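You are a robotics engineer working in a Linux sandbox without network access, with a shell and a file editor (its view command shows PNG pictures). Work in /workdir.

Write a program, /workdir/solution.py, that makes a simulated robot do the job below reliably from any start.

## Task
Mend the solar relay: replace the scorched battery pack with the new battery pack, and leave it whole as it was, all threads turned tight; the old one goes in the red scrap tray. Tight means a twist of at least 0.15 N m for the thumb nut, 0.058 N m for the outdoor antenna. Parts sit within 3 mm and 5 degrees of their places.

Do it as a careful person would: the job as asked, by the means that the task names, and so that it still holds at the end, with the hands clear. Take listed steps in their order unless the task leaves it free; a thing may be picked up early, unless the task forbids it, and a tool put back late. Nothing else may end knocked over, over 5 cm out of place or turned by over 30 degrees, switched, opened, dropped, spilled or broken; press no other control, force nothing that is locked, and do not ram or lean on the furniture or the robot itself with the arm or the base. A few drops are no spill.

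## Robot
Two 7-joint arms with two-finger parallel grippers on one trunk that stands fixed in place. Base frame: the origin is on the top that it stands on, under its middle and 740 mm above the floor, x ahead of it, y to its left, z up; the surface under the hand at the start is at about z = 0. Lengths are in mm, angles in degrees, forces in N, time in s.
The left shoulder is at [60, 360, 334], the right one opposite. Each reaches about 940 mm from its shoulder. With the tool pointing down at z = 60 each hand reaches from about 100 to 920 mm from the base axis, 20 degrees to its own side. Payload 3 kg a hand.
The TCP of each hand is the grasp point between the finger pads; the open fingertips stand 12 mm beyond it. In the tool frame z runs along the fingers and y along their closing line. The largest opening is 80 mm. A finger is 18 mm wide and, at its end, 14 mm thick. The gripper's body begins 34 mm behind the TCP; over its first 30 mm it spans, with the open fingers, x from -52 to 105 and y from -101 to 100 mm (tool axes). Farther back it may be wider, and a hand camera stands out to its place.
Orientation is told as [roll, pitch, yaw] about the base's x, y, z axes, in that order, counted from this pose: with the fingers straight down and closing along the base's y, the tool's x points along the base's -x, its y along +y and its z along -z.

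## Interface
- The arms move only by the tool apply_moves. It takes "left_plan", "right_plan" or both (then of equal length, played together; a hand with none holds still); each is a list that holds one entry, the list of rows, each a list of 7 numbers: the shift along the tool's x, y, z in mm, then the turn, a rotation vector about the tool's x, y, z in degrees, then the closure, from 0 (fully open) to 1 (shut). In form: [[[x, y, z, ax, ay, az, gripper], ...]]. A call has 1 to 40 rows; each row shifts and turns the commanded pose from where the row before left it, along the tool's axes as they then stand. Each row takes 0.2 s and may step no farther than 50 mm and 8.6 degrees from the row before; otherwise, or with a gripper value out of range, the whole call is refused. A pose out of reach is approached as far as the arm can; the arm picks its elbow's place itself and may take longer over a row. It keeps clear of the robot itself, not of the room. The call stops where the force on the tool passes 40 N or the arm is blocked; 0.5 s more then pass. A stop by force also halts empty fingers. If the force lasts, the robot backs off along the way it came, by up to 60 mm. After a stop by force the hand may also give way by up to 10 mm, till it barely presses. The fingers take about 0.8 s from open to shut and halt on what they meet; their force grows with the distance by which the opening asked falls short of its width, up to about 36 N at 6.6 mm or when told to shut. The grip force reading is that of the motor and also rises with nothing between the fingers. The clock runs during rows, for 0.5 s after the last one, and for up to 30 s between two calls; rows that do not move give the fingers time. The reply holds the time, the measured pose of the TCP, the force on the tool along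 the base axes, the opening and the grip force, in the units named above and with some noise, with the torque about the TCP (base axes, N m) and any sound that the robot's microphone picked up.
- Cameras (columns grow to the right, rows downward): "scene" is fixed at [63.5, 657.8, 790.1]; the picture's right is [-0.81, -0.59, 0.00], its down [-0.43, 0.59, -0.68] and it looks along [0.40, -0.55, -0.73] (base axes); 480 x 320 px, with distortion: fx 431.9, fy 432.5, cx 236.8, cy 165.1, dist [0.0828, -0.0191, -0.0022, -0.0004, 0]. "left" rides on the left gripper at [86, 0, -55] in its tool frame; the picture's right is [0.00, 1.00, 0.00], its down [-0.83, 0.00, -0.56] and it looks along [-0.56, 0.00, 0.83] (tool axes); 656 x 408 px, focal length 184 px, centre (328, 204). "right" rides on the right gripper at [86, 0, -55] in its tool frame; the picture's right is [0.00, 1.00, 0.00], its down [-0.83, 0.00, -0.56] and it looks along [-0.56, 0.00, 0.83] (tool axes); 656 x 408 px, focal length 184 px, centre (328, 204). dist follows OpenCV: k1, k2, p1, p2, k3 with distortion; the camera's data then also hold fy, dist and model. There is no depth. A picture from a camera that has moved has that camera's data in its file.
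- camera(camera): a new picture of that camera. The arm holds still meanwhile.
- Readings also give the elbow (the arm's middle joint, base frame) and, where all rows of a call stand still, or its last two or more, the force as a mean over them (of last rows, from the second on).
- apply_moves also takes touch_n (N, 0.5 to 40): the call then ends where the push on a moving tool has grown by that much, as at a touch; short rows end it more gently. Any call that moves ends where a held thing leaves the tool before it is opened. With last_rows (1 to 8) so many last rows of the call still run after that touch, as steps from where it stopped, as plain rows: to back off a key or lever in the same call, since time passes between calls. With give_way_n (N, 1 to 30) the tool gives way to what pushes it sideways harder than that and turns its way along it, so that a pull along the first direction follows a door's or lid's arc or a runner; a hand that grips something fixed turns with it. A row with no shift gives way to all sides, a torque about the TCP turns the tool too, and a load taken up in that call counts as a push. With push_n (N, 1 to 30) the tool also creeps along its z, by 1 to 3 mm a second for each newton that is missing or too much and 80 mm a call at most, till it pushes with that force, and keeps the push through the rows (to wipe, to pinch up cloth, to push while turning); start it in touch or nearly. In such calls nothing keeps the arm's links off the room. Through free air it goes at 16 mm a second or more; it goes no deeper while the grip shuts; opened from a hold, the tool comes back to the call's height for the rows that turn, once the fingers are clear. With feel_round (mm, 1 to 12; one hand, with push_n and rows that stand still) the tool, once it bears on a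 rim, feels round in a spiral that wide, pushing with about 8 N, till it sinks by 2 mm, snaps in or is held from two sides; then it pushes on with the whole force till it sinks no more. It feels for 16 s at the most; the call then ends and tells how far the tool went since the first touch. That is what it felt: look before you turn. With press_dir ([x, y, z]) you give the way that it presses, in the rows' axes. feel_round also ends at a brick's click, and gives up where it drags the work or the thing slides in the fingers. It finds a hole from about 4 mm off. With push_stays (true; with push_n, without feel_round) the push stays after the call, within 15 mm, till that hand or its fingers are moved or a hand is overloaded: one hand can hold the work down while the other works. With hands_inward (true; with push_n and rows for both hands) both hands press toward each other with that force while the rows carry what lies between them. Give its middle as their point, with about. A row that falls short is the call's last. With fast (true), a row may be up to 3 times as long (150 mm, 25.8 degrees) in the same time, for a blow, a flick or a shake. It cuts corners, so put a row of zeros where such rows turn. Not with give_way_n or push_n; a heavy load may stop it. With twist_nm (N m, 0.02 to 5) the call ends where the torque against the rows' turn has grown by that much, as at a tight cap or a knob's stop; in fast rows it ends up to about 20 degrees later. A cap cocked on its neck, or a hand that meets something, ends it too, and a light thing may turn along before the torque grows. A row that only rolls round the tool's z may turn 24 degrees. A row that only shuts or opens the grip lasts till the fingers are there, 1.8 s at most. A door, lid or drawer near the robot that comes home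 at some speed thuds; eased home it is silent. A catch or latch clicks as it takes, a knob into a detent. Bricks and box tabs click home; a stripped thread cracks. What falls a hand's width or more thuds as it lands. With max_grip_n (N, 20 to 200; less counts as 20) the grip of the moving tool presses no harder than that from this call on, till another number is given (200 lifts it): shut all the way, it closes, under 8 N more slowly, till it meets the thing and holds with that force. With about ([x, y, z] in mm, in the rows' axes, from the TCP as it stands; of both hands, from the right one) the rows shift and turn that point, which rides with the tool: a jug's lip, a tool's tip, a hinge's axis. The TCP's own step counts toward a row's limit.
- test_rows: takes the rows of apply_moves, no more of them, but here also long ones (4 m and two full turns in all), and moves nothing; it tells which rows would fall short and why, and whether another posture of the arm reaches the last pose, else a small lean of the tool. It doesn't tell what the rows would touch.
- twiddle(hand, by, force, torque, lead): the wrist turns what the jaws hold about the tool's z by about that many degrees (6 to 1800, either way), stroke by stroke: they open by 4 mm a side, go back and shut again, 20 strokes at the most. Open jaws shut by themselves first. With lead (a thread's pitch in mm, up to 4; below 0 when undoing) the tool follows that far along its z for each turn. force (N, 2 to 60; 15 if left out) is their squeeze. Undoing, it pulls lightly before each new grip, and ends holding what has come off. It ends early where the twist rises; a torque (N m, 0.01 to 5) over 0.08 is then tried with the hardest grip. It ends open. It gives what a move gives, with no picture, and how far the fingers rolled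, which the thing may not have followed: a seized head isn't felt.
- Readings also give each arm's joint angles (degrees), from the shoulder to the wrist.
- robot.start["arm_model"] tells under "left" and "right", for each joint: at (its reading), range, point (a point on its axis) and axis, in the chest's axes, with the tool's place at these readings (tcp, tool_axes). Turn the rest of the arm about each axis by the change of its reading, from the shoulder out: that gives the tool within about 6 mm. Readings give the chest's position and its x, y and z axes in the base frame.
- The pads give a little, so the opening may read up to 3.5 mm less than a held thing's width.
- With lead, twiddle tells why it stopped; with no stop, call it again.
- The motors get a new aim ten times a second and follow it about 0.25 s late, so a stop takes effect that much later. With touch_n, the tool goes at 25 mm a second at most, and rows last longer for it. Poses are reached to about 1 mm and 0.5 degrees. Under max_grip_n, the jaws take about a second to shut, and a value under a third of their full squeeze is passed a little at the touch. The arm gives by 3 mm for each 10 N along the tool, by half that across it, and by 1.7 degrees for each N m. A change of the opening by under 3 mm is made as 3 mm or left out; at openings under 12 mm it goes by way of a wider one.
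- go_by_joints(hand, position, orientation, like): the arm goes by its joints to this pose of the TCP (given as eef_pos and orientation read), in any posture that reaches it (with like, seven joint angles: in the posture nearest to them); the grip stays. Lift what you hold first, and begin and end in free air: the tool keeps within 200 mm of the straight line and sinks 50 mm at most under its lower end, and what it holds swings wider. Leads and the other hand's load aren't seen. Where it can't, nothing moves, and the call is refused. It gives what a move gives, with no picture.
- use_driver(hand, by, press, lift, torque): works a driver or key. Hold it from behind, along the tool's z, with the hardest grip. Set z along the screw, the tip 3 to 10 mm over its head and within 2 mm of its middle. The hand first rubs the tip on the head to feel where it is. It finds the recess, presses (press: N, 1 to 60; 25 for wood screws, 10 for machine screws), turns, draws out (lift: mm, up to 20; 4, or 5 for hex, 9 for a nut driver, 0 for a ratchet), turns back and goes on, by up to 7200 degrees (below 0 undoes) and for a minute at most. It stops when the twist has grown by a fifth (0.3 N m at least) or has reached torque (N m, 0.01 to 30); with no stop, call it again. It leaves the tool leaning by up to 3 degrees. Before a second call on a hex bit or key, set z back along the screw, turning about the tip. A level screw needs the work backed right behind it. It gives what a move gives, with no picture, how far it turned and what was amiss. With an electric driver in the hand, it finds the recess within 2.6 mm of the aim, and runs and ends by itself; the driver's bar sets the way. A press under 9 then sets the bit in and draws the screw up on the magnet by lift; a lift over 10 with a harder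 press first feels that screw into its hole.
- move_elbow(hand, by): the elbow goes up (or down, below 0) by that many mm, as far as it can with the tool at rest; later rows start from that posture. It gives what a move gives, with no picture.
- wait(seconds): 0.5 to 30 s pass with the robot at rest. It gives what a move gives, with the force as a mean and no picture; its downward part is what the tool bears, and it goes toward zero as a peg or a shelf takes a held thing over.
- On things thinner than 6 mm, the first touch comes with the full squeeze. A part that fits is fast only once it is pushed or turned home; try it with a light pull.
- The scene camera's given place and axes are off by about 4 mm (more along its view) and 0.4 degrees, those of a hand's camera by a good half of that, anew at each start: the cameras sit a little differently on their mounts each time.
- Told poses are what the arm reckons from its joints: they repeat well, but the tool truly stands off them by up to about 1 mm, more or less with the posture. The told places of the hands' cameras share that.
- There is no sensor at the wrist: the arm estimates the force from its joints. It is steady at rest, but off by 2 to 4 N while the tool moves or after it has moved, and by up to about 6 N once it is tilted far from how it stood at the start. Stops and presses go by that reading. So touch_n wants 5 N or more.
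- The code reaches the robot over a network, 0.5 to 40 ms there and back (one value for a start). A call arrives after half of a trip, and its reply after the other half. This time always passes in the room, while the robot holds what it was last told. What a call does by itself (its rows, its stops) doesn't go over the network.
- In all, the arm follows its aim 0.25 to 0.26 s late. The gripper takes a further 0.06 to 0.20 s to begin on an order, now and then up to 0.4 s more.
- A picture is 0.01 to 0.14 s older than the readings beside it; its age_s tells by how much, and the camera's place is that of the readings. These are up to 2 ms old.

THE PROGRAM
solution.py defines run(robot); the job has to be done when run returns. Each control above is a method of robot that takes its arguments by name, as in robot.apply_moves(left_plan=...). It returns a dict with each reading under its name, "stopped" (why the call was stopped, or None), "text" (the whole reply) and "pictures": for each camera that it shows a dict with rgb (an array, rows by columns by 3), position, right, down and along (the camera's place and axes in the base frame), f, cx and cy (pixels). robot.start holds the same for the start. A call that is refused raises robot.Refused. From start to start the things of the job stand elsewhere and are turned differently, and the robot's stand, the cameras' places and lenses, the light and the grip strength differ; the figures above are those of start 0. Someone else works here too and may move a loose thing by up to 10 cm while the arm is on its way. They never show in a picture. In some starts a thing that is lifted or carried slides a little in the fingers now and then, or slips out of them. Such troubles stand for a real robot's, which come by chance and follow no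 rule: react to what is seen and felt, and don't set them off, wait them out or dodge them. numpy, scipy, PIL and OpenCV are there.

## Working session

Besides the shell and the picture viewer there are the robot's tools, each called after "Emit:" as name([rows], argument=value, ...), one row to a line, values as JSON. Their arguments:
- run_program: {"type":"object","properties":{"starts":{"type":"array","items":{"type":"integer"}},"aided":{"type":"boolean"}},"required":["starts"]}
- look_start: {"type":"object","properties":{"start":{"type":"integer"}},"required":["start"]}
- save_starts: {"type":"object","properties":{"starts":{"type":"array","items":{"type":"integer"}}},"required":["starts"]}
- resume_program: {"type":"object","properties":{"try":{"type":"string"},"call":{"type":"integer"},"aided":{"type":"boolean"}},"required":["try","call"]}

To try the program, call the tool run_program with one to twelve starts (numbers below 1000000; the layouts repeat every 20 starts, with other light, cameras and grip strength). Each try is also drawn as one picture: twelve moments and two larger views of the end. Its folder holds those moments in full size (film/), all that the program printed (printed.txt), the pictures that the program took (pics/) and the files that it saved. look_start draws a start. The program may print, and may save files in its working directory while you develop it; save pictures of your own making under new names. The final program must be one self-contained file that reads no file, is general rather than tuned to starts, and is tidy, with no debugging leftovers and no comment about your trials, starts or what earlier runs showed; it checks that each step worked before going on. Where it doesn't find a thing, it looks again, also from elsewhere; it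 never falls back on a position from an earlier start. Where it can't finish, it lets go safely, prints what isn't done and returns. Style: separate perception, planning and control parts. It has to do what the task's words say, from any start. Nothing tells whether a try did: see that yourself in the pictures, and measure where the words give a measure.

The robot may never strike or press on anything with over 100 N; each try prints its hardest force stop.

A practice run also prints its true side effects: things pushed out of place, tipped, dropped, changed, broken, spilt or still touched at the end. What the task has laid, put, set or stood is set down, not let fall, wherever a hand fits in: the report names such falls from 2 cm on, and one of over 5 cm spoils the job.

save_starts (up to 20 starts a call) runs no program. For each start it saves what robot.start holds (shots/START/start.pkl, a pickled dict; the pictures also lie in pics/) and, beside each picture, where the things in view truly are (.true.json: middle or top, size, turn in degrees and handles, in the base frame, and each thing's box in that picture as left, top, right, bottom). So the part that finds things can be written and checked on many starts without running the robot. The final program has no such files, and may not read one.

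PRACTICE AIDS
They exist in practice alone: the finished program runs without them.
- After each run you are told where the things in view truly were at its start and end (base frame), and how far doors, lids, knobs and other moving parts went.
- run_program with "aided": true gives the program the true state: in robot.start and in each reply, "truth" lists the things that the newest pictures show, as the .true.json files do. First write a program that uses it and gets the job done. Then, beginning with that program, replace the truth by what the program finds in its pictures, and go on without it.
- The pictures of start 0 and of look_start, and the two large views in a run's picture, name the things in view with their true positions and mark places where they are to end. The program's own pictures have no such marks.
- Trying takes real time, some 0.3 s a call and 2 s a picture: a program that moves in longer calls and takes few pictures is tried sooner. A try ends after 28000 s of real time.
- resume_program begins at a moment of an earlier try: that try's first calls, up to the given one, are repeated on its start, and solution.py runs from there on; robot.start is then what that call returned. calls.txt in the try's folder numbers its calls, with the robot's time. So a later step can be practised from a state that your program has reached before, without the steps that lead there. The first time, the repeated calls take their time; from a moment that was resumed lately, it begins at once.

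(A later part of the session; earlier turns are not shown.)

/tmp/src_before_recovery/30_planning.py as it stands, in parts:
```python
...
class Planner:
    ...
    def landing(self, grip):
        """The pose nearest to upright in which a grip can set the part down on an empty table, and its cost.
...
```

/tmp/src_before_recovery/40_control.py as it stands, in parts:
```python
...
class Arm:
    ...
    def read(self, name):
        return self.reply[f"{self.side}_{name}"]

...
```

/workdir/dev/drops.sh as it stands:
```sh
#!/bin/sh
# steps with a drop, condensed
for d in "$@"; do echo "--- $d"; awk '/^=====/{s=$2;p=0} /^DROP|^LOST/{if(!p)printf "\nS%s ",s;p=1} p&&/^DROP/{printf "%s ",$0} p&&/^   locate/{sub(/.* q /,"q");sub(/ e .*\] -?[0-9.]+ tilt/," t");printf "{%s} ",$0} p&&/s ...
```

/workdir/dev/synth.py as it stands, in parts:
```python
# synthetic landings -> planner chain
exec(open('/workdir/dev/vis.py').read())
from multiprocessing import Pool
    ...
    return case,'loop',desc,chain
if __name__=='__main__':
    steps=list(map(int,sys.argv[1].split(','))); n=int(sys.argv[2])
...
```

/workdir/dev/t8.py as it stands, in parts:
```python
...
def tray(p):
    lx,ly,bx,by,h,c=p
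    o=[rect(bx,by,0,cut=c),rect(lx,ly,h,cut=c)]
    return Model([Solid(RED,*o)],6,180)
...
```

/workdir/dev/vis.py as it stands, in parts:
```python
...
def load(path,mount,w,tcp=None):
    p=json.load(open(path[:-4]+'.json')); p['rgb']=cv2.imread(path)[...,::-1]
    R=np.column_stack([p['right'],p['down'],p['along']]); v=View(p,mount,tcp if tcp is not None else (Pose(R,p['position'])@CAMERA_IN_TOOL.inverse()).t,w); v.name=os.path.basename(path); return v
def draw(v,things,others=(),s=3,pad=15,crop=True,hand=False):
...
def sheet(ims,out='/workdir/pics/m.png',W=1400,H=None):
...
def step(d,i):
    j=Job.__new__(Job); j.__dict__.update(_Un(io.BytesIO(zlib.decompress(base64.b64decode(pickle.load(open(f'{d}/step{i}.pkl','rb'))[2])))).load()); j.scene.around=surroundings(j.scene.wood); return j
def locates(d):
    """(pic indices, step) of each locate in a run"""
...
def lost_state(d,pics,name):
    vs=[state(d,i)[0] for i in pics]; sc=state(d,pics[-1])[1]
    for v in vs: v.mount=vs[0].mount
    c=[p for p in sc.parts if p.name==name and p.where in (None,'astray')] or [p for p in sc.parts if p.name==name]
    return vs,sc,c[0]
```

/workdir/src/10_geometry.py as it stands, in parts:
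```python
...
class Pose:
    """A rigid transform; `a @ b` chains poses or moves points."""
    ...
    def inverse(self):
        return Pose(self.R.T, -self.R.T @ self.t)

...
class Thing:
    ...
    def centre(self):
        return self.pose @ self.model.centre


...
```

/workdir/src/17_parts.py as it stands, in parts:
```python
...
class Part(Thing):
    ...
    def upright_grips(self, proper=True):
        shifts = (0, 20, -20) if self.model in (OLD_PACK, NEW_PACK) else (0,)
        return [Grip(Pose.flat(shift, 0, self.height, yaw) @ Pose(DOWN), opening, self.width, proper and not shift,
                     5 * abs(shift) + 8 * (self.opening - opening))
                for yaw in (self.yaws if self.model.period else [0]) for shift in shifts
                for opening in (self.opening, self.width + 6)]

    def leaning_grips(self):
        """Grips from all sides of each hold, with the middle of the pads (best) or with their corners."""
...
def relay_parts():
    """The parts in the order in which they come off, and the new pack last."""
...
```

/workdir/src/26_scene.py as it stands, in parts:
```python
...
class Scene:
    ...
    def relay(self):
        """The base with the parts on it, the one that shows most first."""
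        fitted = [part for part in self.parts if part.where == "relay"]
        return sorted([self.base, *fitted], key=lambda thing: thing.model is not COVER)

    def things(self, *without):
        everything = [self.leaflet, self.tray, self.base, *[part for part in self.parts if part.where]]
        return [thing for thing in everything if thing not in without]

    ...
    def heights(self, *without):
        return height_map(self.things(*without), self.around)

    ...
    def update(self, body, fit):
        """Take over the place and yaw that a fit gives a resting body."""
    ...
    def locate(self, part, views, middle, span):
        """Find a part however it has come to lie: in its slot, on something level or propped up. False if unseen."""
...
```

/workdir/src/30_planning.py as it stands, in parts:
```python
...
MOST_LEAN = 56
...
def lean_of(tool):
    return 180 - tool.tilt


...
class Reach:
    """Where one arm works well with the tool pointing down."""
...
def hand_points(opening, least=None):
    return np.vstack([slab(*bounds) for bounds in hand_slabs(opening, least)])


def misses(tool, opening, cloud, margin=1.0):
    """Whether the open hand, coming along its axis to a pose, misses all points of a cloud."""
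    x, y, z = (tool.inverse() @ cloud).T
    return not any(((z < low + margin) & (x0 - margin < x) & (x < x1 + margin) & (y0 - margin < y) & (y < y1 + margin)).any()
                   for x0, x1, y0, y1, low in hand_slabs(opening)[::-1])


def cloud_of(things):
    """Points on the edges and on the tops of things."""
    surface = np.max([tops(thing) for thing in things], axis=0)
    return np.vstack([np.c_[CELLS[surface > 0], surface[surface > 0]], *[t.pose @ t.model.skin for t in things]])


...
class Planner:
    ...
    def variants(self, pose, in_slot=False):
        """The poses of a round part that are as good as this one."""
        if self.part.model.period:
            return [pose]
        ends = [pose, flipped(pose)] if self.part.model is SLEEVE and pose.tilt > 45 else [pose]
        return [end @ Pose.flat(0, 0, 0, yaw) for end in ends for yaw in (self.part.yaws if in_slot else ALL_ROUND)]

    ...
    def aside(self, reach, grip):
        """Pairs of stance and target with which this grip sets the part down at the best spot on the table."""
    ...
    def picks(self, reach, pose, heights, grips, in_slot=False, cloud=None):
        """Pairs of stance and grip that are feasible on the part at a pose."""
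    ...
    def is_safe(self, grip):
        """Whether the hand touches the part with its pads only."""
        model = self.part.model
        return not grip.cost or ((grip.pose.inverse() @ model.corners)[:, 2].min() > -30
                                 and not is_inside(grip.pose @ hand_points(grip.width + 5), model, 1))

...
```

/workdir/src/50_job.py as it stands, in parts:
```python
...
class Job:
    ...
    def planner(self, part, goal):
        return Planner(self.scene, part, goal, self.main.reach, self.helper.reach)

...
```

Emit:
run_program(starts=[400,401,402,403,404,405,406,407], aided=true)

```text
start 400: the program ran to its end; ended at 640 s after 423 calls; force stops 0; side effects: none; picture: runs/039_start400/film.png
truly, at the start (base frame, mm): relay base middle [373.0, 83.0, 38.0], turned -167.0 degrees; solar cover middle [373.0, 83.0, 47.0], turned -167.0 degrees; new battery pack middle [346.0, 286.0, 10.0], turned -117.0 degrees; thumb nut middle [416.0, 93.0, 75.0], turned -167.0 degrees; thumb nut middle [330.0, 73.0, 75.0], turned -167.0 degrees; outdoor antenna middle [447.0, 74.0, 115.0], turned -167.0 degrees; red scrap tray top [397.0, -251.0, 4.0], turned -86.0 degrees; leaflet middle [614.0, 207.0, 133.0], turned -82.0 degrees; red scrap tray middle [397.0, -251.0, 12.0], turned -86.0 degrees
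truly, at the end (base frame, mm): relay base middle [372.0, 82.0, 38.0], turned -165.0 degrees; battery clamp middle [405.0, -71.0, 8.0], turned 178.0 degrees; short sleeve middle [236.0, -12.0, 7.0], turned -180.0 degrees; short sleeve middle [220.0, 100.0, 7.0], turned -159.0 degrees; radio board middle [395.0, 212.0, 6.0], turned -140.0 degrees; solar cover middle [588.0, -140.0, 37.0], turned -160.0 degrees; new battery pack middle [372.0, 82.0, 20.0], turned -165.0 degrees; thumb nut middle [268.0, 197.0, 8.0], turned -34.0 degrees; thumb nut middle [316.0, -61.0, 8.0], turned 48.0 degrees; outdoor antenna middle [268.0, 178.0, 7.0], turned 113.0 degrees; scorched battery pack middle [398.0, -249.0, 14.0], turned 94.0 degrees; red scrap tray top [397.0, -251.0, 4.0], turned -86.0 degrees; brown postal box lid flap middle [303.0, -870.0, 2.0], turned to 0.0 degrees (shut 90.0, open 0.0)
truly, parts that move: brown postal box lid flap turns from 90 (shut) to 0 (open) degrees: 0 at the start, 0 to 0 on the way, 0 at the end
Not done: there is no way to grip the antenna; the antenna is not in the relay; the thumb nut is not in the relay; the thumb nut is not in the relay; the cover is not in the relay; the board is not in the relay; the sleeve is not in the relay; the sleeve is not in the relay; the clamp is not in the relay

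start 401: the program ran to its end; ended at 1100 s after 702 calls; force stops 0; side effects: none; picture: runs/039_start401/film.png
truly, at the start (base frame, mm): relay base middle [227.0, 111.0, 38.0], turned -117.0 degrees; solar cover middle [227.0, 111.0, 47.0], turned -117.0 degrees; new battery pack middle [385.0, 22.0, 10.0], turned -90.0 degrees; thumb nut middle [247.0, 150.0, 75.0], turned -117.0 degrees; thumb nut middle [207.0, 71.0, 75.0], turned -117.0 degrees; outdoor antenna middle [282.0, 161.0, 115.0], turned -117.0 degrees; red scrap tray top [351.0, -181.0, 4.0], turned -125.0 degrees; red scrap tray middle [351.0, -181.0, 12.0], turned -125.0 degrees; leaflet middle [623.0, 146.0, 133.0], turned -81.0 degrees
truly, at the end (base frame, mm): relay base middle [219.0, 115.0, 38.0], turned -102.0 degrees; solar cover middle [219.0, 116.0, 47.0], turned -102.0 degrees; new battery pack middle [219.0, 115.0, 20.0], turned -102.0 degrees; thumb nut middle [229.0, 158.0, 75.0], turned 11.0 degrees; thumb nut middle [210.0, 72.0, 75.0], turned -65.0 degrees; outdoor antenna middle [346.0, 198.0, 7.0], turned 37.0 degrees; scorched battery pack middle [352.0, -181.0, 14.0], turned -125.0 degrees; red scrap tray top [351.0, -181.0, 4.0], turned -125.0 degrees; brown postal box lid flap middle [303.0, -870.0, 2.0], turned to 0.0 degrees (shut 90.0, open 0.0)
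truly, parts that move: brown postal box lid flap turns from 90 (shut) to 0 (open) degrees: 0 at the start, 0 to 0 on the way, 0 at the end
Not done: there is no way to grip the antenna; the antenna is not in the relay

start 402: the program ran to its end; ended at 351 s after 212 calls; force stops 0; side effects: none; picture: runs/039_start402/film.png
truly, at the start (base frame, mm): relay base middle [278.0, 56.0, 38.0], turned -132.0 degrees; solar cover middle [278.0, 56.0, 47.0], turned -132.0 degrees; new battery pack middle [282.0, 228.0, 10.0], turned 177.0 degrees; thumb nut middle [308.0, 89.0, 75.0], turned -132.0 degrees; thumb nut middle [249.0, 24.0, 75.0], turned -132.0 degrees; outdoor antenna middle [345.0, 91.0, 115.0], turned -132.0 degrees; red scrap tray top [293.0, -167.0, 4.0], turned 145.0 degrees; leaflet middle [567.0, -147.0, 133.0], turned -77.0 degrees
truly, at the end (base frame, mm): relay base middle [278.0, 56.0, 38.0], turned -131.0 degrees; solar cover middle [278.0, 56.0, 47.0], turned -131.0 degrees
Not done: there is no way to grip the thumb nut; the antenna is not in the relay; the thumb nut is not in the relay; the thumb nut is not in the relay; the old pack is not in the tray; the new pack is not in the relay

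start 403: the program ran to its end; ended at 965 s after 652 calls; force stops 0; side effects: none; picture: runs/039_start403/film.png
truly, at the start (base frame, mm): relay base middle [186.0, 128.0, 38.0], turned -72.0 degrees; solar cover middle [186.0, 128.0, 47.0], turned -72.0 degrees; new battery pack middle [329.0, 118.0, 10.0], turned -13.0 degrees; thumb nut middle [173.0, 170.0, 75.0], turned -72.0 degrees; thumb nut middle [199.0, 86.0, 75.0], turned -72.0 degrees; outdoor antenna middle [189.0, 202.0, 115.0], turned -72.0 degrees; red scrap tray top [320.0, -94.0, 4.0], turned -58.0 degrees; leaflet middle [576.0, 55.0, 133.0], turned -91.0 degrees
truly, at the end (base frame, mm): relay base middle [183.0, 130.0, 38.0], turned -73.0 degrees; solar cover middle [183.0, 130.0, 47.0], turned -73.0 degrees; new battery pack middle [183.0, 130.0, 20.0], turned -73.0 degrees; thumb nut middle [171.0, 172.0, 75.0], turned -114.0 degrees; thumb nut middle [196.0, 87.0, 75.0], turned -140.0 degrees; outdoor antenna middle [188.0, 204.0, 118.0], turned 175.0 degrees
Not done: the antenna could not be moved; the antenna is not in the relay

start 404: the program ran to its end; ended at 277 s after 162 calls; force stops 0; side effects: none; picture: runs/039_start404/film.png
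truly, at the start (base frame, mm): relay base middle [176.0, 68.0, 38.0], turned -122.0 degrees; solar cover middle [176.0, 68.0, 47.0], turned -122.0 degrees; new battery pack middle [321.0, 172.0, 10.0], turned -113.0 degrees; thumb nut middle [200.0, 105.0, 75.0], turned -122.0 degrees; thumb nut middle [153.0, 31.0, 75.0], turned -122.0 degrees; outdoor antenna middle [235.0, 114.0, 115.0], turned -122.0 degrees; red scrap tray top [511.0, -96.0, 4.0], turned -84.0 degrees; red scrap tray middle [511.0, -96.0, 12.0], turned -84.0 degrees; leaflet middle [620.0, 232.0, 133.0], turned -90.0 degrees
truly, at the end (base frame, mm): relay base middle [177.0, 68.0, 38.0], turned -120.0 degrees; solar cover middle [177.0, 68.0, 47.0], turned -120.0 degrees; new battery pack middle [321.0, 172.0, 10.0], turned -113.0 degrees; thumb nut middle [199.0, 106.0, 75.0], turned -120.0 degrees; red scrap tray top [511.0, -96.0, 4.0], turned -84.0 degrees; brown postal box lid flap middle [303.0, -870.0, 2.0], turned to 0.0 degrees (shut 90.0, open 0.0)
truly, parts that move: brown postal box lid flap turns from 90 (shut) to 0 (open) degrees: 0 at the start, 0 to 0 on the way, 0 at the end
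Not done: there is no way to grip the thumb nut; the antenna is not in the relay; the thumb nut is not in the relay; the old pack is not in the tray; the new pack is not in the relay

start 405: the program ran to its end; ended at 640 s after 418 calls; force stops 0; side effects: none; picture: runs/039_start405/film.png
truly, at the start (base frame, mm): relay base middle [333.0, 184.0, 38.0], turned -135.0 degrees; solar cover middle [333.0, 184.0, 47.0], turned -135.0 degrees; new battery pack middle [520.0, 317.0, 10.0], turned 76.0 degrees; thumb nut middle [364.0, 215.0, 75.0], turned -135.0 degrees; thumb nut middle [302.0, 153.0, 75.0], turned -135.0 degrees; outdoor antenna middle [401.0, 215.0, 115.0], turned -135.0 degrees; red scrap tray top [332.0, -108.0, 4.0], turned -65.0 degrees; leaflet middle [629.0, -72.0, 133.0], turned -96.0 degrees; red scrap tray middle [332.0, -108.0, 12.0], turned -65.0 degrees
truly, at the end (base frame, mm): relay base middle [333.0, 183.0, 38.0], turned -134.0 degrees; battery clamp middle [334.0, 184.0, 38.0], turned -134.0 degrees; short sleeve middle [363.0, 175.0, 17.0], turned -131.0 degrees; short sleeve middle [364.0, 52.0, 7.0], turned -120.0 degrees; radio board middle [300.0, 340.0, 6.0], turned -140.0 degrees; solar cover middle [125.0, 132.0, 37.0], turned -80.0 degrees; new battery pack middle [333.0, 183.0, 20.0], turned -134.0 degrees; thumb nut middle [492.0, 181.0, 8.0], turned -152.0 degrees; thumb nut middle [236.0, 52.0, 8.0], turned 72.0 degrees; outdoor antenna middle [428.0, 84.0, 48.0], turned 31.0 degrees; scorched battery pack middle [332.0, -107.0, 14.0], turned -65.0 degrees; red scrap tray top [332.0, -108.0, 4.0], turned -65.0 degrees
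Not done: there is no way to grip the sleeve; the antenna is not in the relay; the thumb nut is not in the relay; the thumb nut is not in the relay; the cover is not in the relay; the board is not in the relay; the sleeve is not in the relay; the sleeve is not in the relay

start 406: the program ran to its end; ended at 643 s after 431 calls; force stops 0; side effects: none; picture: runs/039_start406/film.png
truly, at the start (base frame, mm): relay base middle [336.0, 65.0, 38.0], turned -119.0 degrees; solar cover middle [336.0, 65.0, 47.0], turned -119.0 degrees; new battery pack middle [445.0, 211.0, 10.0], turned -9.0 degrees; thumb nut middle [357.0, 103.0, 75.0], turned -119.0 degrees; thumb nut middle [314.0, 26.0, 75.0], turned -119.0 degrees; outdoor antenna middle [392.0, 113.0, 115.0], turned -119.0 degrees; red scrap tray top [367.0, -178.0, 4.0], turned -38.0 degrees; leaflet middle [598.0, -187.0, 133.0], turned -86.0 degrees; red scrap tray middle [367.0, -178.0, 12.0], turned -38.0 degrees
truly, at the end (base frame, mm): relay base middle [335.0, 62.0, 38.0], turned -118.0 degrees; solar cover middle [300.0, 324.0, 37.0], turned -120.0 degrees; new battery pack middle [335.0, 62.0, 20.0], turned -118.0 degrees; thumb nut middle [508.0, 116.0, 8.0], turned 33.0 degrees; thumb nut middle [252.0, -77.0, 8.0], turned 104.0 degrees; outdoor antenna middle [220.0, 132.0, 48.0], turned 94.0 degrees; red scrap tray top [367.0, -178.0, 4.0], turned -38.0 degrees
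Not done: there is no way to grip the sleeve; the antenna is not in the relay; the thumb nut is not in the relay; the thumb nut is not in the relay; the cover is not in the relay; the board is not in the relay; the sleeve is not in the relay; the sleeve is not in the relay

start 407: the program ran to its end; ended at 147 s after 82 calls; force stops 0; side effects: none; picture: runs/039_start407/film.png
truly, at the start (base frame, mm): relay base middle [262.0, -135.0, 38.0], turned -112.0 degrees; solar cover middle [262.0, -135.0, 47.0], turned -112.0 degrees; new battery pack middle [338.0, 163.0, 10.0], turned 31.0 degrees; thumb nut middle [279.0, -94.0, 75.0], turned -112.0 degrees; thumb nut middle [246.0, -176.0, 75.0], turned -112.0 degrees; outdoor antenna middle [312.0, -80.0, 115.0], turned -112.0 degrees; red scrap tray top [227.0, -377.0, 4.0], turned -103.0 degrees; leaflet middle [559.0, -13.0, 133.0], turned -90.0 degrees; red scrap tray middle [227.0, -377.0, 12.0], turned -103.0 degrees
truly, at the end (base frame, mm): relay base middle [263.0, -135.0, 38.0], turned -112.0 degrees; solar cover middle [263.0, -135.0, 47.0], turned -112.0 degrees; new battery pack middle [338.0, 163.0, 10.0], turned 31.0 degrees; thumb nut middle [279.0, -94.0, 75.0], turned -112.0 degrees; thumb nut middle [246.0, -176.0, 75.0], turned -112.0 degrees; outdoor antenna middle [384.0, -184.0, 7.0], turned 33.0 degrees; red scrap tray top [227.0, -377.0, 4.0], turned -103.0 degrees
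Not done: there is no way to grip the antenna; the antenna is not in the relay; the old pack is not in the tray; the new pack is not in the relay
```

```bash
cd /workdir; W=700 dev/drops.sh runs/039_*; python3 dev/landings.py runs/039_*; cat dev/vis.py dev/why.py
```

```text
--- runs/039_start400
S1 DROP antenna from [412.2, -44.0, 96.1] LOST {q0.88 t 0.0 ERR [-0.2, 0.4, -0.7] - tilt 0} table {q0.9 t 0.1 ERR [-0.1, 0.5, -0.3] - tilt 0} table pick(c0) put(table t0) table 
S6 DROP sleeve from [330.8, 70.9, 103.5] LOST {q0.83 t 0.7 ERR [-0.1, -0.6, -0.0] - tilt 0} studs {q0.76 t 0.9 ERR [0.0, 0.1, -0.3] - tilt 0} studs pick(c0) RETRY pick(c0) RETRY pick(c0) put(table t0) table 
S9 DROP old pack from [372.9, 81.9, 89.1] LOST {q0.69 t 0} studs {q0.6 t 0} studs pick(c0) put(tray t0) tray 
S11 DROP antenna from [309.8, 81.5, 101.0] LOST {q0.75 t 91.8 ERR [0.4, 0.4, -0.7] - tilt 92} astray {q0.67 t 92.1 ERR [0.2, 0.1, -0.8] - tilt 92} astray 
!! S11 TROUBLE there is no way to grip the antenna
--- runs/039_start401
S11 DROP clamp from [227.6, 111.1, 99.8] LOST {q0.77 t 0} studs {q0.8 t 0} studs pick(c0) put(relay t0) 
S14 DROP board from [230.2, -10.0, 55.0] LOST {q0.86 t 0} table {q0.86 t 0} table pick(c260) put(table t0) table pick(c0) put(relay t0) 
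S16 DROP thumb nut from [245.3, 151.7, 87.0] LOST {q0.88 t 0.2 ERR [0.7, -0.1, -0.4] - tilt 0} studs {q0.91 t 0.9 ERR [0.8, 0.1, -0.2] - tilt 0} studs pick(c0) put(relay t0) 
S17 DROP thumb nut from [209.1, 73.6, 96.8] LOST {q0.9 t 1.3 ERR [-0.4, -0.0, -0.4] - tilt 0} studs {q0.92 t 0.3 ERR [-0.3, -0.2, -0.2] - tilt 0} studs pick(c0) put(relay t0) 
S18 DROP antenna from [274.6, 178.2, 160.0] LOST {q0.83 t 92.0 ERR [-0.0, -0.1, -0.5] - tilt 92} astray {q0.72 t 92.3 ERR [-0.4, 0.3, -0.8] - tilt 92} astray 
!! S18 TROUBLE there is no way to grip the antenna
--- runs/039_start402
S1 DROP antenna from [366.8, 31.3, 151.0] LOST {q0.81 t 0.2 ERR [-0.8, -0.2, -1.2] - tilt 0} table {q0.81 t 0.2 ERR [-0.0, -0.1, -0.8] - tilt 0} table pick(c0) put(table t0) table 
S3 DROP thumb nut from [248.3, 120.8, 94.5] LOST {q0.59 t 0.0 ERR [0.2, 0.0, 0.0] - tilt 180} table {q0.56 t 178.2 ERR [0.2, -0.1, -1.2] - tilt 180} astray 
!! S3 TROUBLE there is no way to grip the thumb nut
--- runs/039_start403
S10 DROP new pack from [185.3, 127.9, 105.5] LOST {q0.8 t 0} studs {q0.82 t 0} studs pick(c0) put(relay t0) 
S16 DROP thumb nut from [209.8, 148.0, 112.5] LOST {q0.78 t 0.2 ERR [0.3, -0.2, -0.1] - tilt 0} astray {q0.85 t 1.0 ERR [0.2, -0.2, -0.1] - tilt 0} astray pick(c0) put(table t0) table pick(c0) put(relay t0) 
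S18 DROP antenna from [187.5, 204.1, 153.7] LOST BLOCKED BLOCKED BLOCKED BLOCKED BLOCKED BLOCKED BLOCKED BLOCKED BLOCKED BLOCKED BLOCKED BLOCKED BLOCKED BLOCKED BLOCKED BLOCKED BLOCKED BLOCKED BLOCKED BLOCKED BLOCKED BLOCKED 
!! S18 TROUBLE the antenna could not be moved
--- runs/039_start404
S1 DROP antenna from [265.3, 51.1, 125.0] LOST {q0.78 t 0.7 ERR [-0.3, -0.2, -1.3] - tilt 0} table {q0.84 t 0.0 ERR [0.2, -0.5, -0.0] - tilt 0} table pick(c0) put(table t0) table 
S2 DROP thumb nut from [237.9, 58.3, 110.0] LOST {q0.68 t 180.0 ERR [0.6, 0.0, -0.0] - tilt 180} astray {q0.63 t 178.8 ERR [0.8, 0.1, -1.1] - tilt 180} astray 
!! S2 TROUBLE there is no way to grip the thumb nut
--- runs/039_start405
S1 DROP antenna from [428.0, 84.0, 96.0] LOST {q0.87 t 0.0 ERR [0.3, -0.5, -0.6] - tilt 0} table {q0.9 t 0.1 ERR [0.3, -0.6, -0.2] - tilt 0} table pick(c0) put(table t0) table 
S7 DROP sleeve from [300.0, 36.0, 39.5] LOST {q0.88 t 0.5 ERR [0.0, 0.5, 0.3] - tilt 0} table {q0.93 t 0.7 ERR [0.3, 0.5, -0.5] - tilt 0} table pick(c0) put(table t0) table 
S12 DROP sleeve from [357.1, 192.2, 103.5] LOST {q0.82 t 89.0 ERR [0.2, 0.3, 1.0] - tilt 90} astray {q0.71 t 90.0 ERR [0.6, 0.1, 1.0] - tilt 90} astray 
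!! S12 TROUBLE there is no way to grip the sleeve
--- runs/039_start406
S1 DROP antenna from [220.0, 132.0, 99.0] LOST {q0.84 t 0.2 ERR [0.0, -0.1, -1.4] - tilt 0} table {q0.88 t 0.0 ERR [-0.1, 0.4, -0.0] - tilt 0} table pick(c0) put(table t0) table 
S3 DROP thumb nut from [474.1, 116.5, 43.0] LOST {q0.74 t 0.0 ERR [0.6, -0.5, 0.0] - tilt 0} table {q0.74 t 0.2 ERR [0.3, -0.0, 0.2] - tilt 0} table pick(c236) put(table t0) table 
S11 DROP clamp from [335.3, 62.3, 99.1] LOST {q0.73 t 0} studs {q0.75 t 0} studs pick(c0) put(relay t0) 
S12 DROP sleeve from [355.4, 100.3, 102.5] LOST {q0.64 t 83.7 ERR [1.4, -0.2, 1.2] - tilt 90} astray {q0.61 t 88.6 ERR [0.5, -0.1, 0.7] - tilt 90} astray 
!! S12 TROUBLE there is no way to grip the sleeve
--- runs/039_start407
S1 DROP antenna from [354.6, -147.6, 125.0] LOST {q0.81 t 92.0 ERR [0.2, 0.6, -0.5] - tilt 92} astray {q0.62 t 92.0 ERR [-0.2, 0.6, -0.5] - tilt 92} astray 
!! S1 TROUBLE there is no way to grip the antenna
039:400 antenna S1 inj z95 inbase [-10, 133, 48] d0 tilt 0
039:402 antenna S1 inj z99 inbase [-44, 81, 48] d22 tilt 0
039:404 antenna S1 inj z99 inbase [-37, 79, 48] d46 tilt 0
039:405 antenna S1 inj z96 inbase [4, 137, 48] d0 tilt 0
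039:406 antenna S1 inj z96 inbase [-4, -132, 48] d2 tilt 0
039:407 antenna S1 inj z103 inbase [0, 131, 7] d5 tilt 92
039:400 antenna S11 inj z99 inbase [77, -119, 7] d57 tilt 92
039:401 antenna S18 inj z158 inbase [-108, 106, 7] d88 tilt 92
039:401 board S14 inj z101 inbase [114, 55, 6] d39 tilt 0
039:401 clamp S11 inj z99 inbase [0, 0, 38] d1 tilt 0
039:406 clamp S11 inj z98 inbase [0, -1, 38] d1 tilt 0
039:403 new pack S10 inj z105 inbase [0, 0, 21] d0 tilt 0
039:400 old pack S9 inj z111 inbase [0, 0, 21] d0 tilt 0
039:400 sleeve S6 inj z103 inbase [44, -1, 41] d56 tilt 0
039:405 sleeve S7 inj z39 inbase [132, 79, 7] d1 tilt 0
039:405 sleeve S12 inj z102 inbase [-14, 27, 17] d40 tilt 90
039:406 sleeve S12 inj z102 inbase [-33, 28, 17] d30 tilt 90
039:404 thumb nut S2 inj z94 inbase [-27, 176, 8] d101 tilt 180
039:402 thumb nut S3 inj z91 inbase [-26, -73, 8] d19 tilt 180
039:406 thumb nut S3 inj z42 inbase [-108, 88, 8] d32 tilt 0
039:401 thumb nut S16 inj z86 inbase [-44, 0, 81] d0 tilt 0
039:403 thumb nut S16 inj z112 inbase [-1, 36, 76] d55 tilt 0
039:401 thumb nut S17 inj z96 inbase [44, 1, 81] d1 tilt 0
import json,glob,sys,os
import numpy as np, cv2
G=globals()
for f in sorted(glob.glob('/workdir/src/*.py')): exec(open(f).read(),G)
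def log(*a): print(*a)
def report(tag,name,fit,thing): print(tag,name,f'q{fit.quality:.2f} e{fit.edges:.2f} a{fit.area:.2f} n{fit.count}',fit.pose.t-thing.pose.t,round(fit.pose.tilt,1))
def load(path,mount,w,tcp=None):
    p=json.load(open(path[:-4]+'.json')); p['rgb']=cv2.imread(path)[...,::-1]
    R=np.column_stack([p['right'],p['down'],p['along']]); v=View(p,mount,tcp if tcp is not None else (Pose(R,p['position'])@CAMERA_IN_TOOL.inverse()).t,w); v.name=os.path.basename(path); return v
def draw(v,things,others=(),s=3,pad=15,crop=True,hand=False):
    im=cv2.resize((np.clip(v.image,0,1)*255).astype(np.uint8),None,fx=s,fy=s,interpolation=cv2.INTER_CUBIC)
    pts,pix,nr,col=outline(v,things,others)
    if hand:
        g=np.mgrid[0:656:3,0:408:3].reshape(2,-1).T.astype(float); c=v.cast(g,[])[1]
        for q in g[c==HAND]: cv2.circle(im,tuple(((q+.5)*s).astype(int)),1,(255,0,255),-1)
    if len(pix):
        off,conf=trace(v,pix,nr,col,2.5)
        for q,o,c in zip(pix,off,conf):
            cv2.circle(im,tuple(np.rint(((q+.5)*s-.5)*16).astype(int)),18,(0,255,0) if abs(o)<.9 and c>.25 else (255,0,255) if c>.25 else (0,255,255),-1,cv2.LINE_AA,4)
    if crop:
        c=np.clip(v.project(np.vstack([t.pose@t.model.corners for t in things])),0,v.size-1)
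        lo=np.maximum(c.min(0)-pad,0).astype(int)*s; hi=(c.max(0)+pad).astype(int)*s
        im=im[lo[1]:hi[1],lo[0]:hi[0]]
    return np.ascontiguousarray(im[::-1,::-1])
def sheet(ims,out='/workdir/pics/m.png',W=1400,H=None):
    if H: ims=[cv2.resize(i,None,fx=min(H/i.shape[0],W/i.shape[1]),fy=min(H/i.shape[0],W/i.shape[1]),interpolation=cv2.INTER_AREA) for i in ims]
    x=y=h=0; pl=[]
    for i in ims:
        if x+i.shape[1]>W and x: x=0; y+=h; h=0
        pl.append((x,y)); x+=i.shape[1]+3; h=max(h,i.shape[0]+3)
    S=np.zeros((y+h,max(a+i.shape[1] for (a,b),i in zip(pl,ims)),3),np.uint8)
    for (a,b),i in zip(pl,ims): S[b:b+i.shape[0],a:a+i.shape[1]]=i
    cv2.imwrite(out,S[...,::-1])
def ortho(v,pose,z,lx,ly,s=6):
    X,Y=np.meshgrid(np.arange(-lx*s/2,lx*s/2)/s,-np.arange(-ly*s/2,ly*s/2)/s)
    px=v.project(pose@np.stack([X,Y,np.full(X.shape,z)],-1)).astype(np.float32)
    im=(np.clip(cv2.remap(v.image,px,None,cv2.INTER_CUBIC),0,1)*255).astype(np.uint8)
    for k in range(-int(lx/20)*10,int(lx/2)+1,10):
        for j in range(-int(ly/20)*10,int(ly/2)+1,10): cv2.circle(im,(int(lx*s/2+k*s),int(ly*s/2-j*s)),3 if k==0 or j==0 else 1,(0,255,0),-1)
    return im

import pickle,time
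np.set_printoptions(precision=1,suppress=True)
F=Pose.flat
def runviews(d,mounts=None):
    mounts=mounts or {'left':Mount(),'right':Mount()}
    P=pickle.load(open(d+'/pics.pkl','rb')); fs=sorted(f for f in glob.glob(d+'/pics/*.png') if not os.path.basename(f).startswith('000'))
    vs=[]
    for p,f in zip(P,fs):
        v=load(f,mounts[p['side']],p['w'],p['pos']); v.truth=p['truth']; v.side=p['side']; v.n=p['n']; vs.append(v)
    return vs
def state(d,i):
    """view i of a run with the believed scene before it was used"""
    P=pickle.load(open(d+'/pics.pkl','rb')); fs=sorted(f for f in glob.glob(d+'/pics/*.png') if not os.path.basename(f).startswith('000'))
    fs.sort(key=lambda f:int(os.path.basename(f).split('_')[0])); p=P[i]; m=Mount(); m.error=Pose(*p['mount']); m.known=True
    v=load(fs[i],m,p['w'],p['pos']); v.truth=p['truth']; sc=Scene()
    sc.base.pose=Pose(*p['base']); sc.tray.pose=Pose(*p['tray']); sc.leaflet=p['leaflet'] and Thing('leaflet',LEAFLET,Pose(*p['leaflet']))
    for q,(w,R,t) in zip(sc.parts,p['parts']): q.where=w; q.pose=Pose(R,t)
    return v,sc
def held_views(d):
    P=pickle.load(open(d+'/pics.pkl','rb'))
    return [(i,[w for w,_,_ in p['parts']].index('hand')) for i,p in enumerate(P) if 'parts' in p and 'hand' in [w for w,_,_ in p['parts']]]
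import io,zlib,base64
class _Un(pickle.Unpickler):
    def persistent_load(s,k): return G.get(k)
def step(d,i):
    j=Job.__new__(Job); j.__dict__.update(_Un(io.BytesIO(zlib.decompress(base64.b64decode(pickle.load(open(f'{d}/step{i}.pkl','rb'))[2])))).load()); j.scene.around=surroundings(j.scene.wood); return j
def locates(d):
    """(pic indices, step) of each locate in a run"""
    import re
    out=[]; pics=[]; step=0
    for l in open(d+'/log.txt'):
        if l.startswith('====='): step=int(l.split()[1])
        m=re.match(r'#\d+ pic (\d+)',l)
        if m: pics.append(int(m[1]))
        if re.match(r'LOST|RETRY|DROP|  settled|   locate ',l) and not l.startswith('   locate '): pics=[]
        if l.startswith('   locate '): out.append((pics[-3:],step,l.split(' q ')[0][10:])); pics=[]
    return out
def lost_state(d,pics,name):
    vs=[state(d,i)[0] for i in pics]; sc=state(d,pics[-1])[1]
    for v in vs: v.mount=vs[0].mount
    c=[p for p in sc.parts if p.name==name and p.where in (None,'astray')] or [p for p in sc.parts if p.name==name]
    return vs,sc,c[0]
exec(open('/workdir/dev/synth.py').read().split("if __name__")[0])
def why(a):
    n,s,seed=a.split(':'); j,part,goal=make((f'runs/035_start{n}',int(s),int(seed))); pl=j.planner(part,goal); sc=j.scene; out=[]
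    near=[t for t in sc.things(part,sc.leaflet) if np.linalg.norm(t.centre-part.centre)<t.model.radius+150]
    cloud=cloud_of(near); h=sc.heights(part,*near); gs=[*part.upright_grips(False),*part.leaning_grips()]; t0=time.time()
    free=[(v@g.pose,g) for v in pl.variants(part.pose) for g in gs if lean_of(v@g.pose)<56 and abs((v@g.pose).R[2,1])<.55 and misses(v@g.pose,g.opening,cloud) and ((v@g.pose)@hand_points(g.opening))[:,2].min()>1.5]
    o=[(r,s_,g) for r in (pl.main,pl.helper) for s_,g in pl.picks(r,part.pose,h,gs,cloud=cloud)]; safe=[x for x in o if pl.is_safe(x[2])]
    land=sorted(safe,key=lambda x:pl.landing(x[2])[1]); t1=time.time()
    res=[(round(pl.landing(g)[1]) if pl.landing(g)[0] else None,bool(pl.aside(r,g))) for r,s_,g in land[:2]+land[-1:]]
    return f'{a} {part.name} c {part.centre.round()} free {len(free)} reach {len(o)} safe {len(safe)} {res} t {t1-t0:.0f} {time.time()-t1:.0f} near '+','.join(f'{t.name}{np.linalg.norm(t.centre-part.centre):.0f}' for t in near if t.name!='relay' and getattr(t,"where","")!='relay')
with Pool(2) as p:
    for r in p.imap(why,sys.argv[1:]): print(r)
```

```bash
cd /workdir && cat > dev/stuck.py <<'E'
exec(open('/workdir/dev/vis.py').read())
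import re
def log(*a): pass
def report(*a): pass
def stuck(d):
    """job, part, goal at the end of a run that found no grip (cached)"""
    steps=sorted(int(os.path.basename(f)[4:-4]) for f in glob.glob(d+'/step*.pkl')); s=steps[-1]; j=step(d,s); sc=j.scene
    for a in j.arms: a.reach=Reach(a.side)
    for p,q in zip(sc.parts,relay_parts()): p.__dict__.update({k:v for k,v in q.__dict__.items() if k not in('pose','where')})
    name=re.findall(r'TROUBLE there is no way to grip the (.*)',open(d+'/log.txt').read())[0]
    pics=locates(d)[-1][0]; vs,sc2,part2=lost_state(d,pics,name); k=sc2.parts.index(part2)
    sc.base.pose,sc.tray.pose=sc2.base.pose,sc2.tray.pose
    for p,q in zip(sc.parts,sc2.parts): p.pose,p.where=q.pose,q.where
    part=sc.parts[k]
    if os.path.exists(d+'/stuck.pkl'): R,t,part.where=pickle.load(open(d+'/stuck.pkl','rb')); part.pose=Pose(R,t)
    else: sc.locate(part,vs,part.centre,40); pickle.dump((part.pose.R,part.pose.t,part.where),open(d+'/stuck.pkl','wb'))
    return j,part,'table' if s<9 else 'tray' if s==9 else 'relay'
def why(d):
    j,part,goal=stuck(d); pl=j.planner(part,goal); sc=j.scene
    near=[t for t in sc.things(part,sc.leaflet) if np.linalg.norm(t.centre-part.centre)<t.model.radius+150]
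    cloud=cloud_of(near) if near else None; h=sc.heights(part,*near); gs=[*part.upright_grips(False),*part.leaning_grips()]; t0=time.time()
    flat=[(v@g.pose,g) for v in pl.variants(part.pose) for g in gs if lean_of(v@g.pose)<MOST_LEAN and abs((v@g.pose).R[2,1])<.55 and ((v@g.pose)@hand_points(g.opening))[:,2].min()>1.5]
    free=[x for x in flat if cloud is None or misses(x[0],x[1].opening,cloud)]
    o=[(r,s_,g) for r in (pl.main,pl.helper) for s_,g in pl.picks(r,part.pose,h,gs,cloud=cloud)]; safe=[x for x in o if pl.is_safe(x[2])]
    land=sorted(safe,key=lambda x:pl.landing(x[2])[1]); t1=time.time()
    res=[(round(pl.landing(g)[1]) if pl.landing(g)[0] else None,bool(pl.aside(r,g))) for r,s_,g in land[:2]+land[-1:]]
    return f'{d} {part.name} {part.where} c {part.centre.round()} inbase {(sc.base.pose.inverse()@part.centre).round()} flat {len(flat)} free {len(free)} reach {len(o)} safe {len(safe)} {res} t {t1-t0:.0f} {time.time()-t1:.0f} near '+','.join(f'{t.name}{np.linalg.norm(t.centre-part.centre):.0f}' for t in near if t.name!='relay' and getattr(t,"where","")!='relay')
if __name__=='__main__':
    from multiprocessing import Pool
    with Pool(2) as p:
        for r in p.imap(why,sys.argv[1:]): print(r)
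E
OMP_NUM_THREADS=1 python3 dev/stuck.py runs/039_start40{0,1,2,4,5,6,7}; grep -n -A14 "^DROP antenna" runs/039_start403/log.txt | cut -c1-260 | tail -16
```

```text
runs/039_start400 antenna astray c [268. 178.   6.] inbase [  77. -119.    6.] flat 288 free 140 reach 164 safe 164 [(502, False), (502, False), (None, False)] t 6 11 near thumb nut20,board132,sleeve91
runs/039_start401 antenna astray c [346. 198.   6.] inbase [-108.  106.    6.] flat 296 free 12 reach 12 safe 12 [(514, False), (514, False), (None, False)] t 8 25 near 
runs/039_start402 thumb nut astray c [398. 182.   6.] inbase [-173.    7.    6.] flat 2898 free 1024 reach 1676 safe 1676 [(0, True), (0, True), (54, True)] t 8 0 near new pack125
runs/039_start404 thumb nut astray c [343.  -2.   7.] inbase [-23. 179.   7.] flat 460 free 82 reach 162 safe 162 [(1500, False), (1500, False), (1512, False)] t 7 37 near tray193,antenna72,new pack174
runs/039_start405 sleeve astray c [364. 175.  18.] inbase [-15.  28.  18.] flat 2776 free 0 reach 0 safe 0 [] t 4 0 near antenna116,thumb nut129,cover244,board177,sleeve123
runs/039_start406 sleeve astray c [376.  78.  18.] inbase [-34.  28.  18.] flat 2628 free 0 reach 0 safe 0 [] t 3 0 near antenna167,thumb nut139,board193,sleeve107
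runs/039_start407 antenna astray c [ 384. -183.    6.] inbase [ -0. 130.   6.] flat 304 free 100 reach 0 safe 0 [] t 10 0 near 
1038:DROP antenna from [187.5, 204.1, 153.7]
1039-LOST antenna
1040-#627 ap r 938.8 187.3 204.2 153.9 | -0.2 0.1 -178.5 F 1.13 -0.25 2.9 T 0.23 w 22.4 J 32 -92
1041-#628 ap r 939.6 187.2 204.0 161.2 | -0.1 0.1 -178.5 F 0.8 -0.5 -1.0 T -0.11 w 22.4 J 32 -92 right hand out of reach, approached as far as the arm can: row 1 (row 1: the arm would meet the other arm; short by 13.0 mm and 0.0 degrees)
1042-BLOCKED antenna
1043-#629 ap r 940.3 187.2 204.2 161.2 | -0.2 0.1 -178.5 F 0.9 -0.4 -0.9 T -0.11 w 22.4 J 32 -92 right hand out of reach, approached as far as the arm can: row 1 (row 1: the arm would meet the other arm; short by 20.0 mm and 0.0 degrees)
1044-BLOCKED antenna
1045-#630 ap r 941.0 187.2 204.2 161.2 | -0.2 0.1 -178.5 F 0.8 -0.4 -0.8 T -0.11 w 22.4 J 32 -92 right hand out of reach, approached as far as the arm can: row 1 (row 1: the arm would meet the other arm; short by 20.0 mm and 0.0 degrees)
1046-BLOCKED antenna
1047-#631 ap r 941.8 187.2 204.2 161.2 | -0.2 0.1 -178.5 F 1.0 -0.3 -0.9 T -0.11 w 22.4 J 32 -92 right hand out of reach, approached as far as the arm can: row 1 (row 1: the arm would meet the other arm; short by 20.0 mm and 0.0 degrees)
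1048-BLOCKED antenna
1049-#632 ap r 942.5 187.2 204.2 161.2 | -0.2 0.1 -178.5 F 0.9 -0.5 -0.9 T -0.11 w 22.4 J 32 -92 right hand out of reach, approached as far as the arm can: row 1 (row 1: the arm would meet the other arm; short by 20.0 mm and 0.0 degrees)
1050-BLOCKED antenna
1051-#633 ap r 943.3 187.2 204.2 161.2 | -0.2 0.1 -178.5 F 0.8 -0.4 -0.8 T -0.11 w 22.4 J 32 -92 right hand out of reach, approached as far as the arm can: row 1 (row 1: the arm would meet the other arm; short by 20.0 mm and 0.0 degrees)
1052-BLOCKED antenna
```

```bash
cd /workdir && python3 dev/landings.py runs/0* 2>/dev/null | grep real; ls -d runs/0* | wc -l; grep -l "^LOST" runs/0*/log.txt | wc -l
```

```text
033:205 cover S4 real z159 inbase [1, 1, 47] d1 tilt 0
035:209 cover S4 real z158 inbase [0, 0, 47] d0 tilt 0
033:205 new pack S10 real z48 inbase [1, 23, 23] d25 tilt 10
033:209 new pack S10 real z54 inbase [-70, -83, 15] d27 tilt 8
035:223 sleeve S12 real z47 inbase [96, 127, 7] d46 tilt 0
114
26
```

```bash
cd /workdir && cat > /tmp/v.py <<'E'
exec(open('/workdir/dev/stuck.py').read().split("if __name__")[0])
ims=[]
for d in ('runs/039_start405','runs/039_start406'):
    j,part,goal=stuck(d); pics=locates(d)[-1][0]; vs,sc,_=lost_state(d,pics,part.name)
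    print((j.scene.base.pose.inverse()@part.pose).R[:,2]*100, [p.name for p in j.scene.relay()])
    ims+=[draw(v,[part],s=3,pad=70) for v in vs]
sheet(ims,H=400)
E
python3 /tmp/v.py
```

```text
[-5.6 99.8  0. ] ['relay', 'clamp', 'new pack']
[ 97.5 -22.2   2.4] ['relay', 'clamp', 'new pack']
```

View /workdir/pics/m.png

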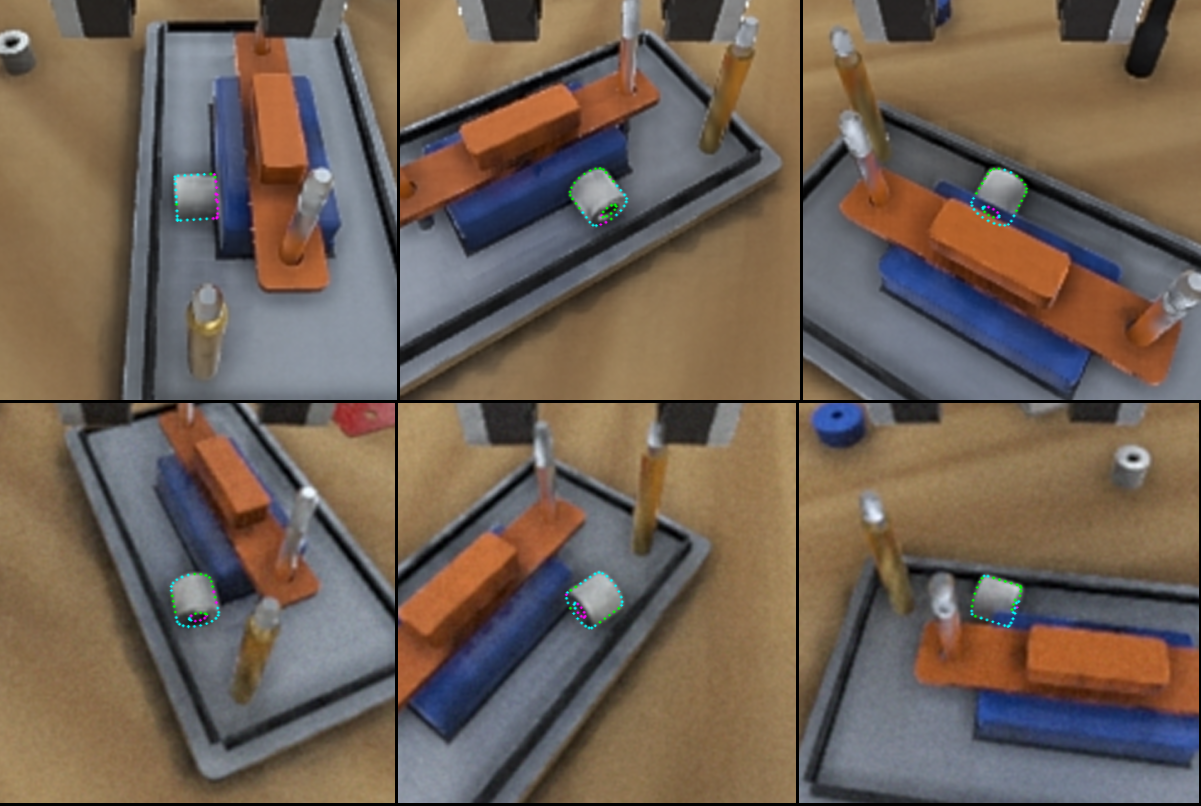

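```bash
cd /workdir && grep -H "left the tool" runs/0*/log.txt | cut -c1-250 | head -40; echo; for d in runs/0*; do [ -f $d/log.txt ] && grep -c "^=====" $d/log.txt; done | awk '{n++; s+=$1} END{print n, s}'
```

```text
runs/011_start0/log.txt:go 281.9 [319.7, -80.2, 129.0] [0.0, 0.1, 14.9] F [-2.8, 1.1, 0.5] Tz -0.06 w 0.0 24.7 J7 -7.4 heard: thud stopped in row 1 (right hand): the held thing left the tool; the commanded pose is now the measured one
runs/013_start0/log.txt:go 355.3 [381.3, -26.3, 104.9] [0.5, 0.1, 11.3] F [-0.4, -0.5, 1.5] Tz 0.01 w 0.0 18.2 J7 -4.8 stopped in row 3 (right hand): the held thing left the tool; the commanded pose is now the measured one
runs/026_start1/log.txt:#271 ap r 396.9 264.7 96.9 77.8 | -0.5 -0.1 70.1 F 0.7 -0.1 0.5 T -0.09 w 0.0 J 16 stopped in row 6 (right hand): the held thing left the tool; the commanded pose is now the measured one
runs/030_start15/log.txt:#176 ap r 295.5 318.0 29.7 158.4 | 0.0 -0.2 10.5 F 2.8 0.2 -0.2 T -0.15 w 0.0 J 5 47 stopped in row 8 (right hand): the held thing left the tool; the commanded pose is now the measured one
runs/033_start205/log.txt:#173 ap r 280.4 333.8 184.7 159.5 | -0.1 -0.1 135.3 F 0.0 -0.3 -0.9 T -0.02 w 0.0 J 27 -61 stopped in row 8 (right hand): the held thing left the tool; the commanded pose is now the measured one
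runs/033_start205/log.txt:#567 ap r 886.3 330.6 185.6 48.0 | -0.2 0.7 -134.7 F 0.1 0.9 0.5 T -0.07 w 0.0 J 34 -136 touch=6 stopped in row 17 (right hand): the held thing left the tool; the commanded pose is now the measured one
runs/033_start209/log.txt:#392 ap l 608.9 184.8 -45.8 54.5 | 0.1 0.0 -154.4 F 0.3 -0.9 -1.4 T 0.05 w 0.0 J 33 -54 stopped in row 5 (left hand): the held thing left the tool; the commanded pose is now the measured one
runs/035_start209/log.txt:#180 ap l 298.0 208.8 -122.3 158.4 | 0.3 0.1 146.5 F 0.6 -1.3 0.0 T 0.14 w 0.0 J 6 -140 stopped in row 8 (left hand): the held thing left the tool; the commanded pose is now the measured one
runs/035_start223/log.txt:#345 ap r 481.3 313.2 119.2 47.2 | -0.1 0.0 64.7 F -0.4 -1.2 1.5 T 0.01 w 0.0 J 18 12 stopped in row 6 (right hand): the held thing left the tool; the commanded pose is now the measured one

104 658
```

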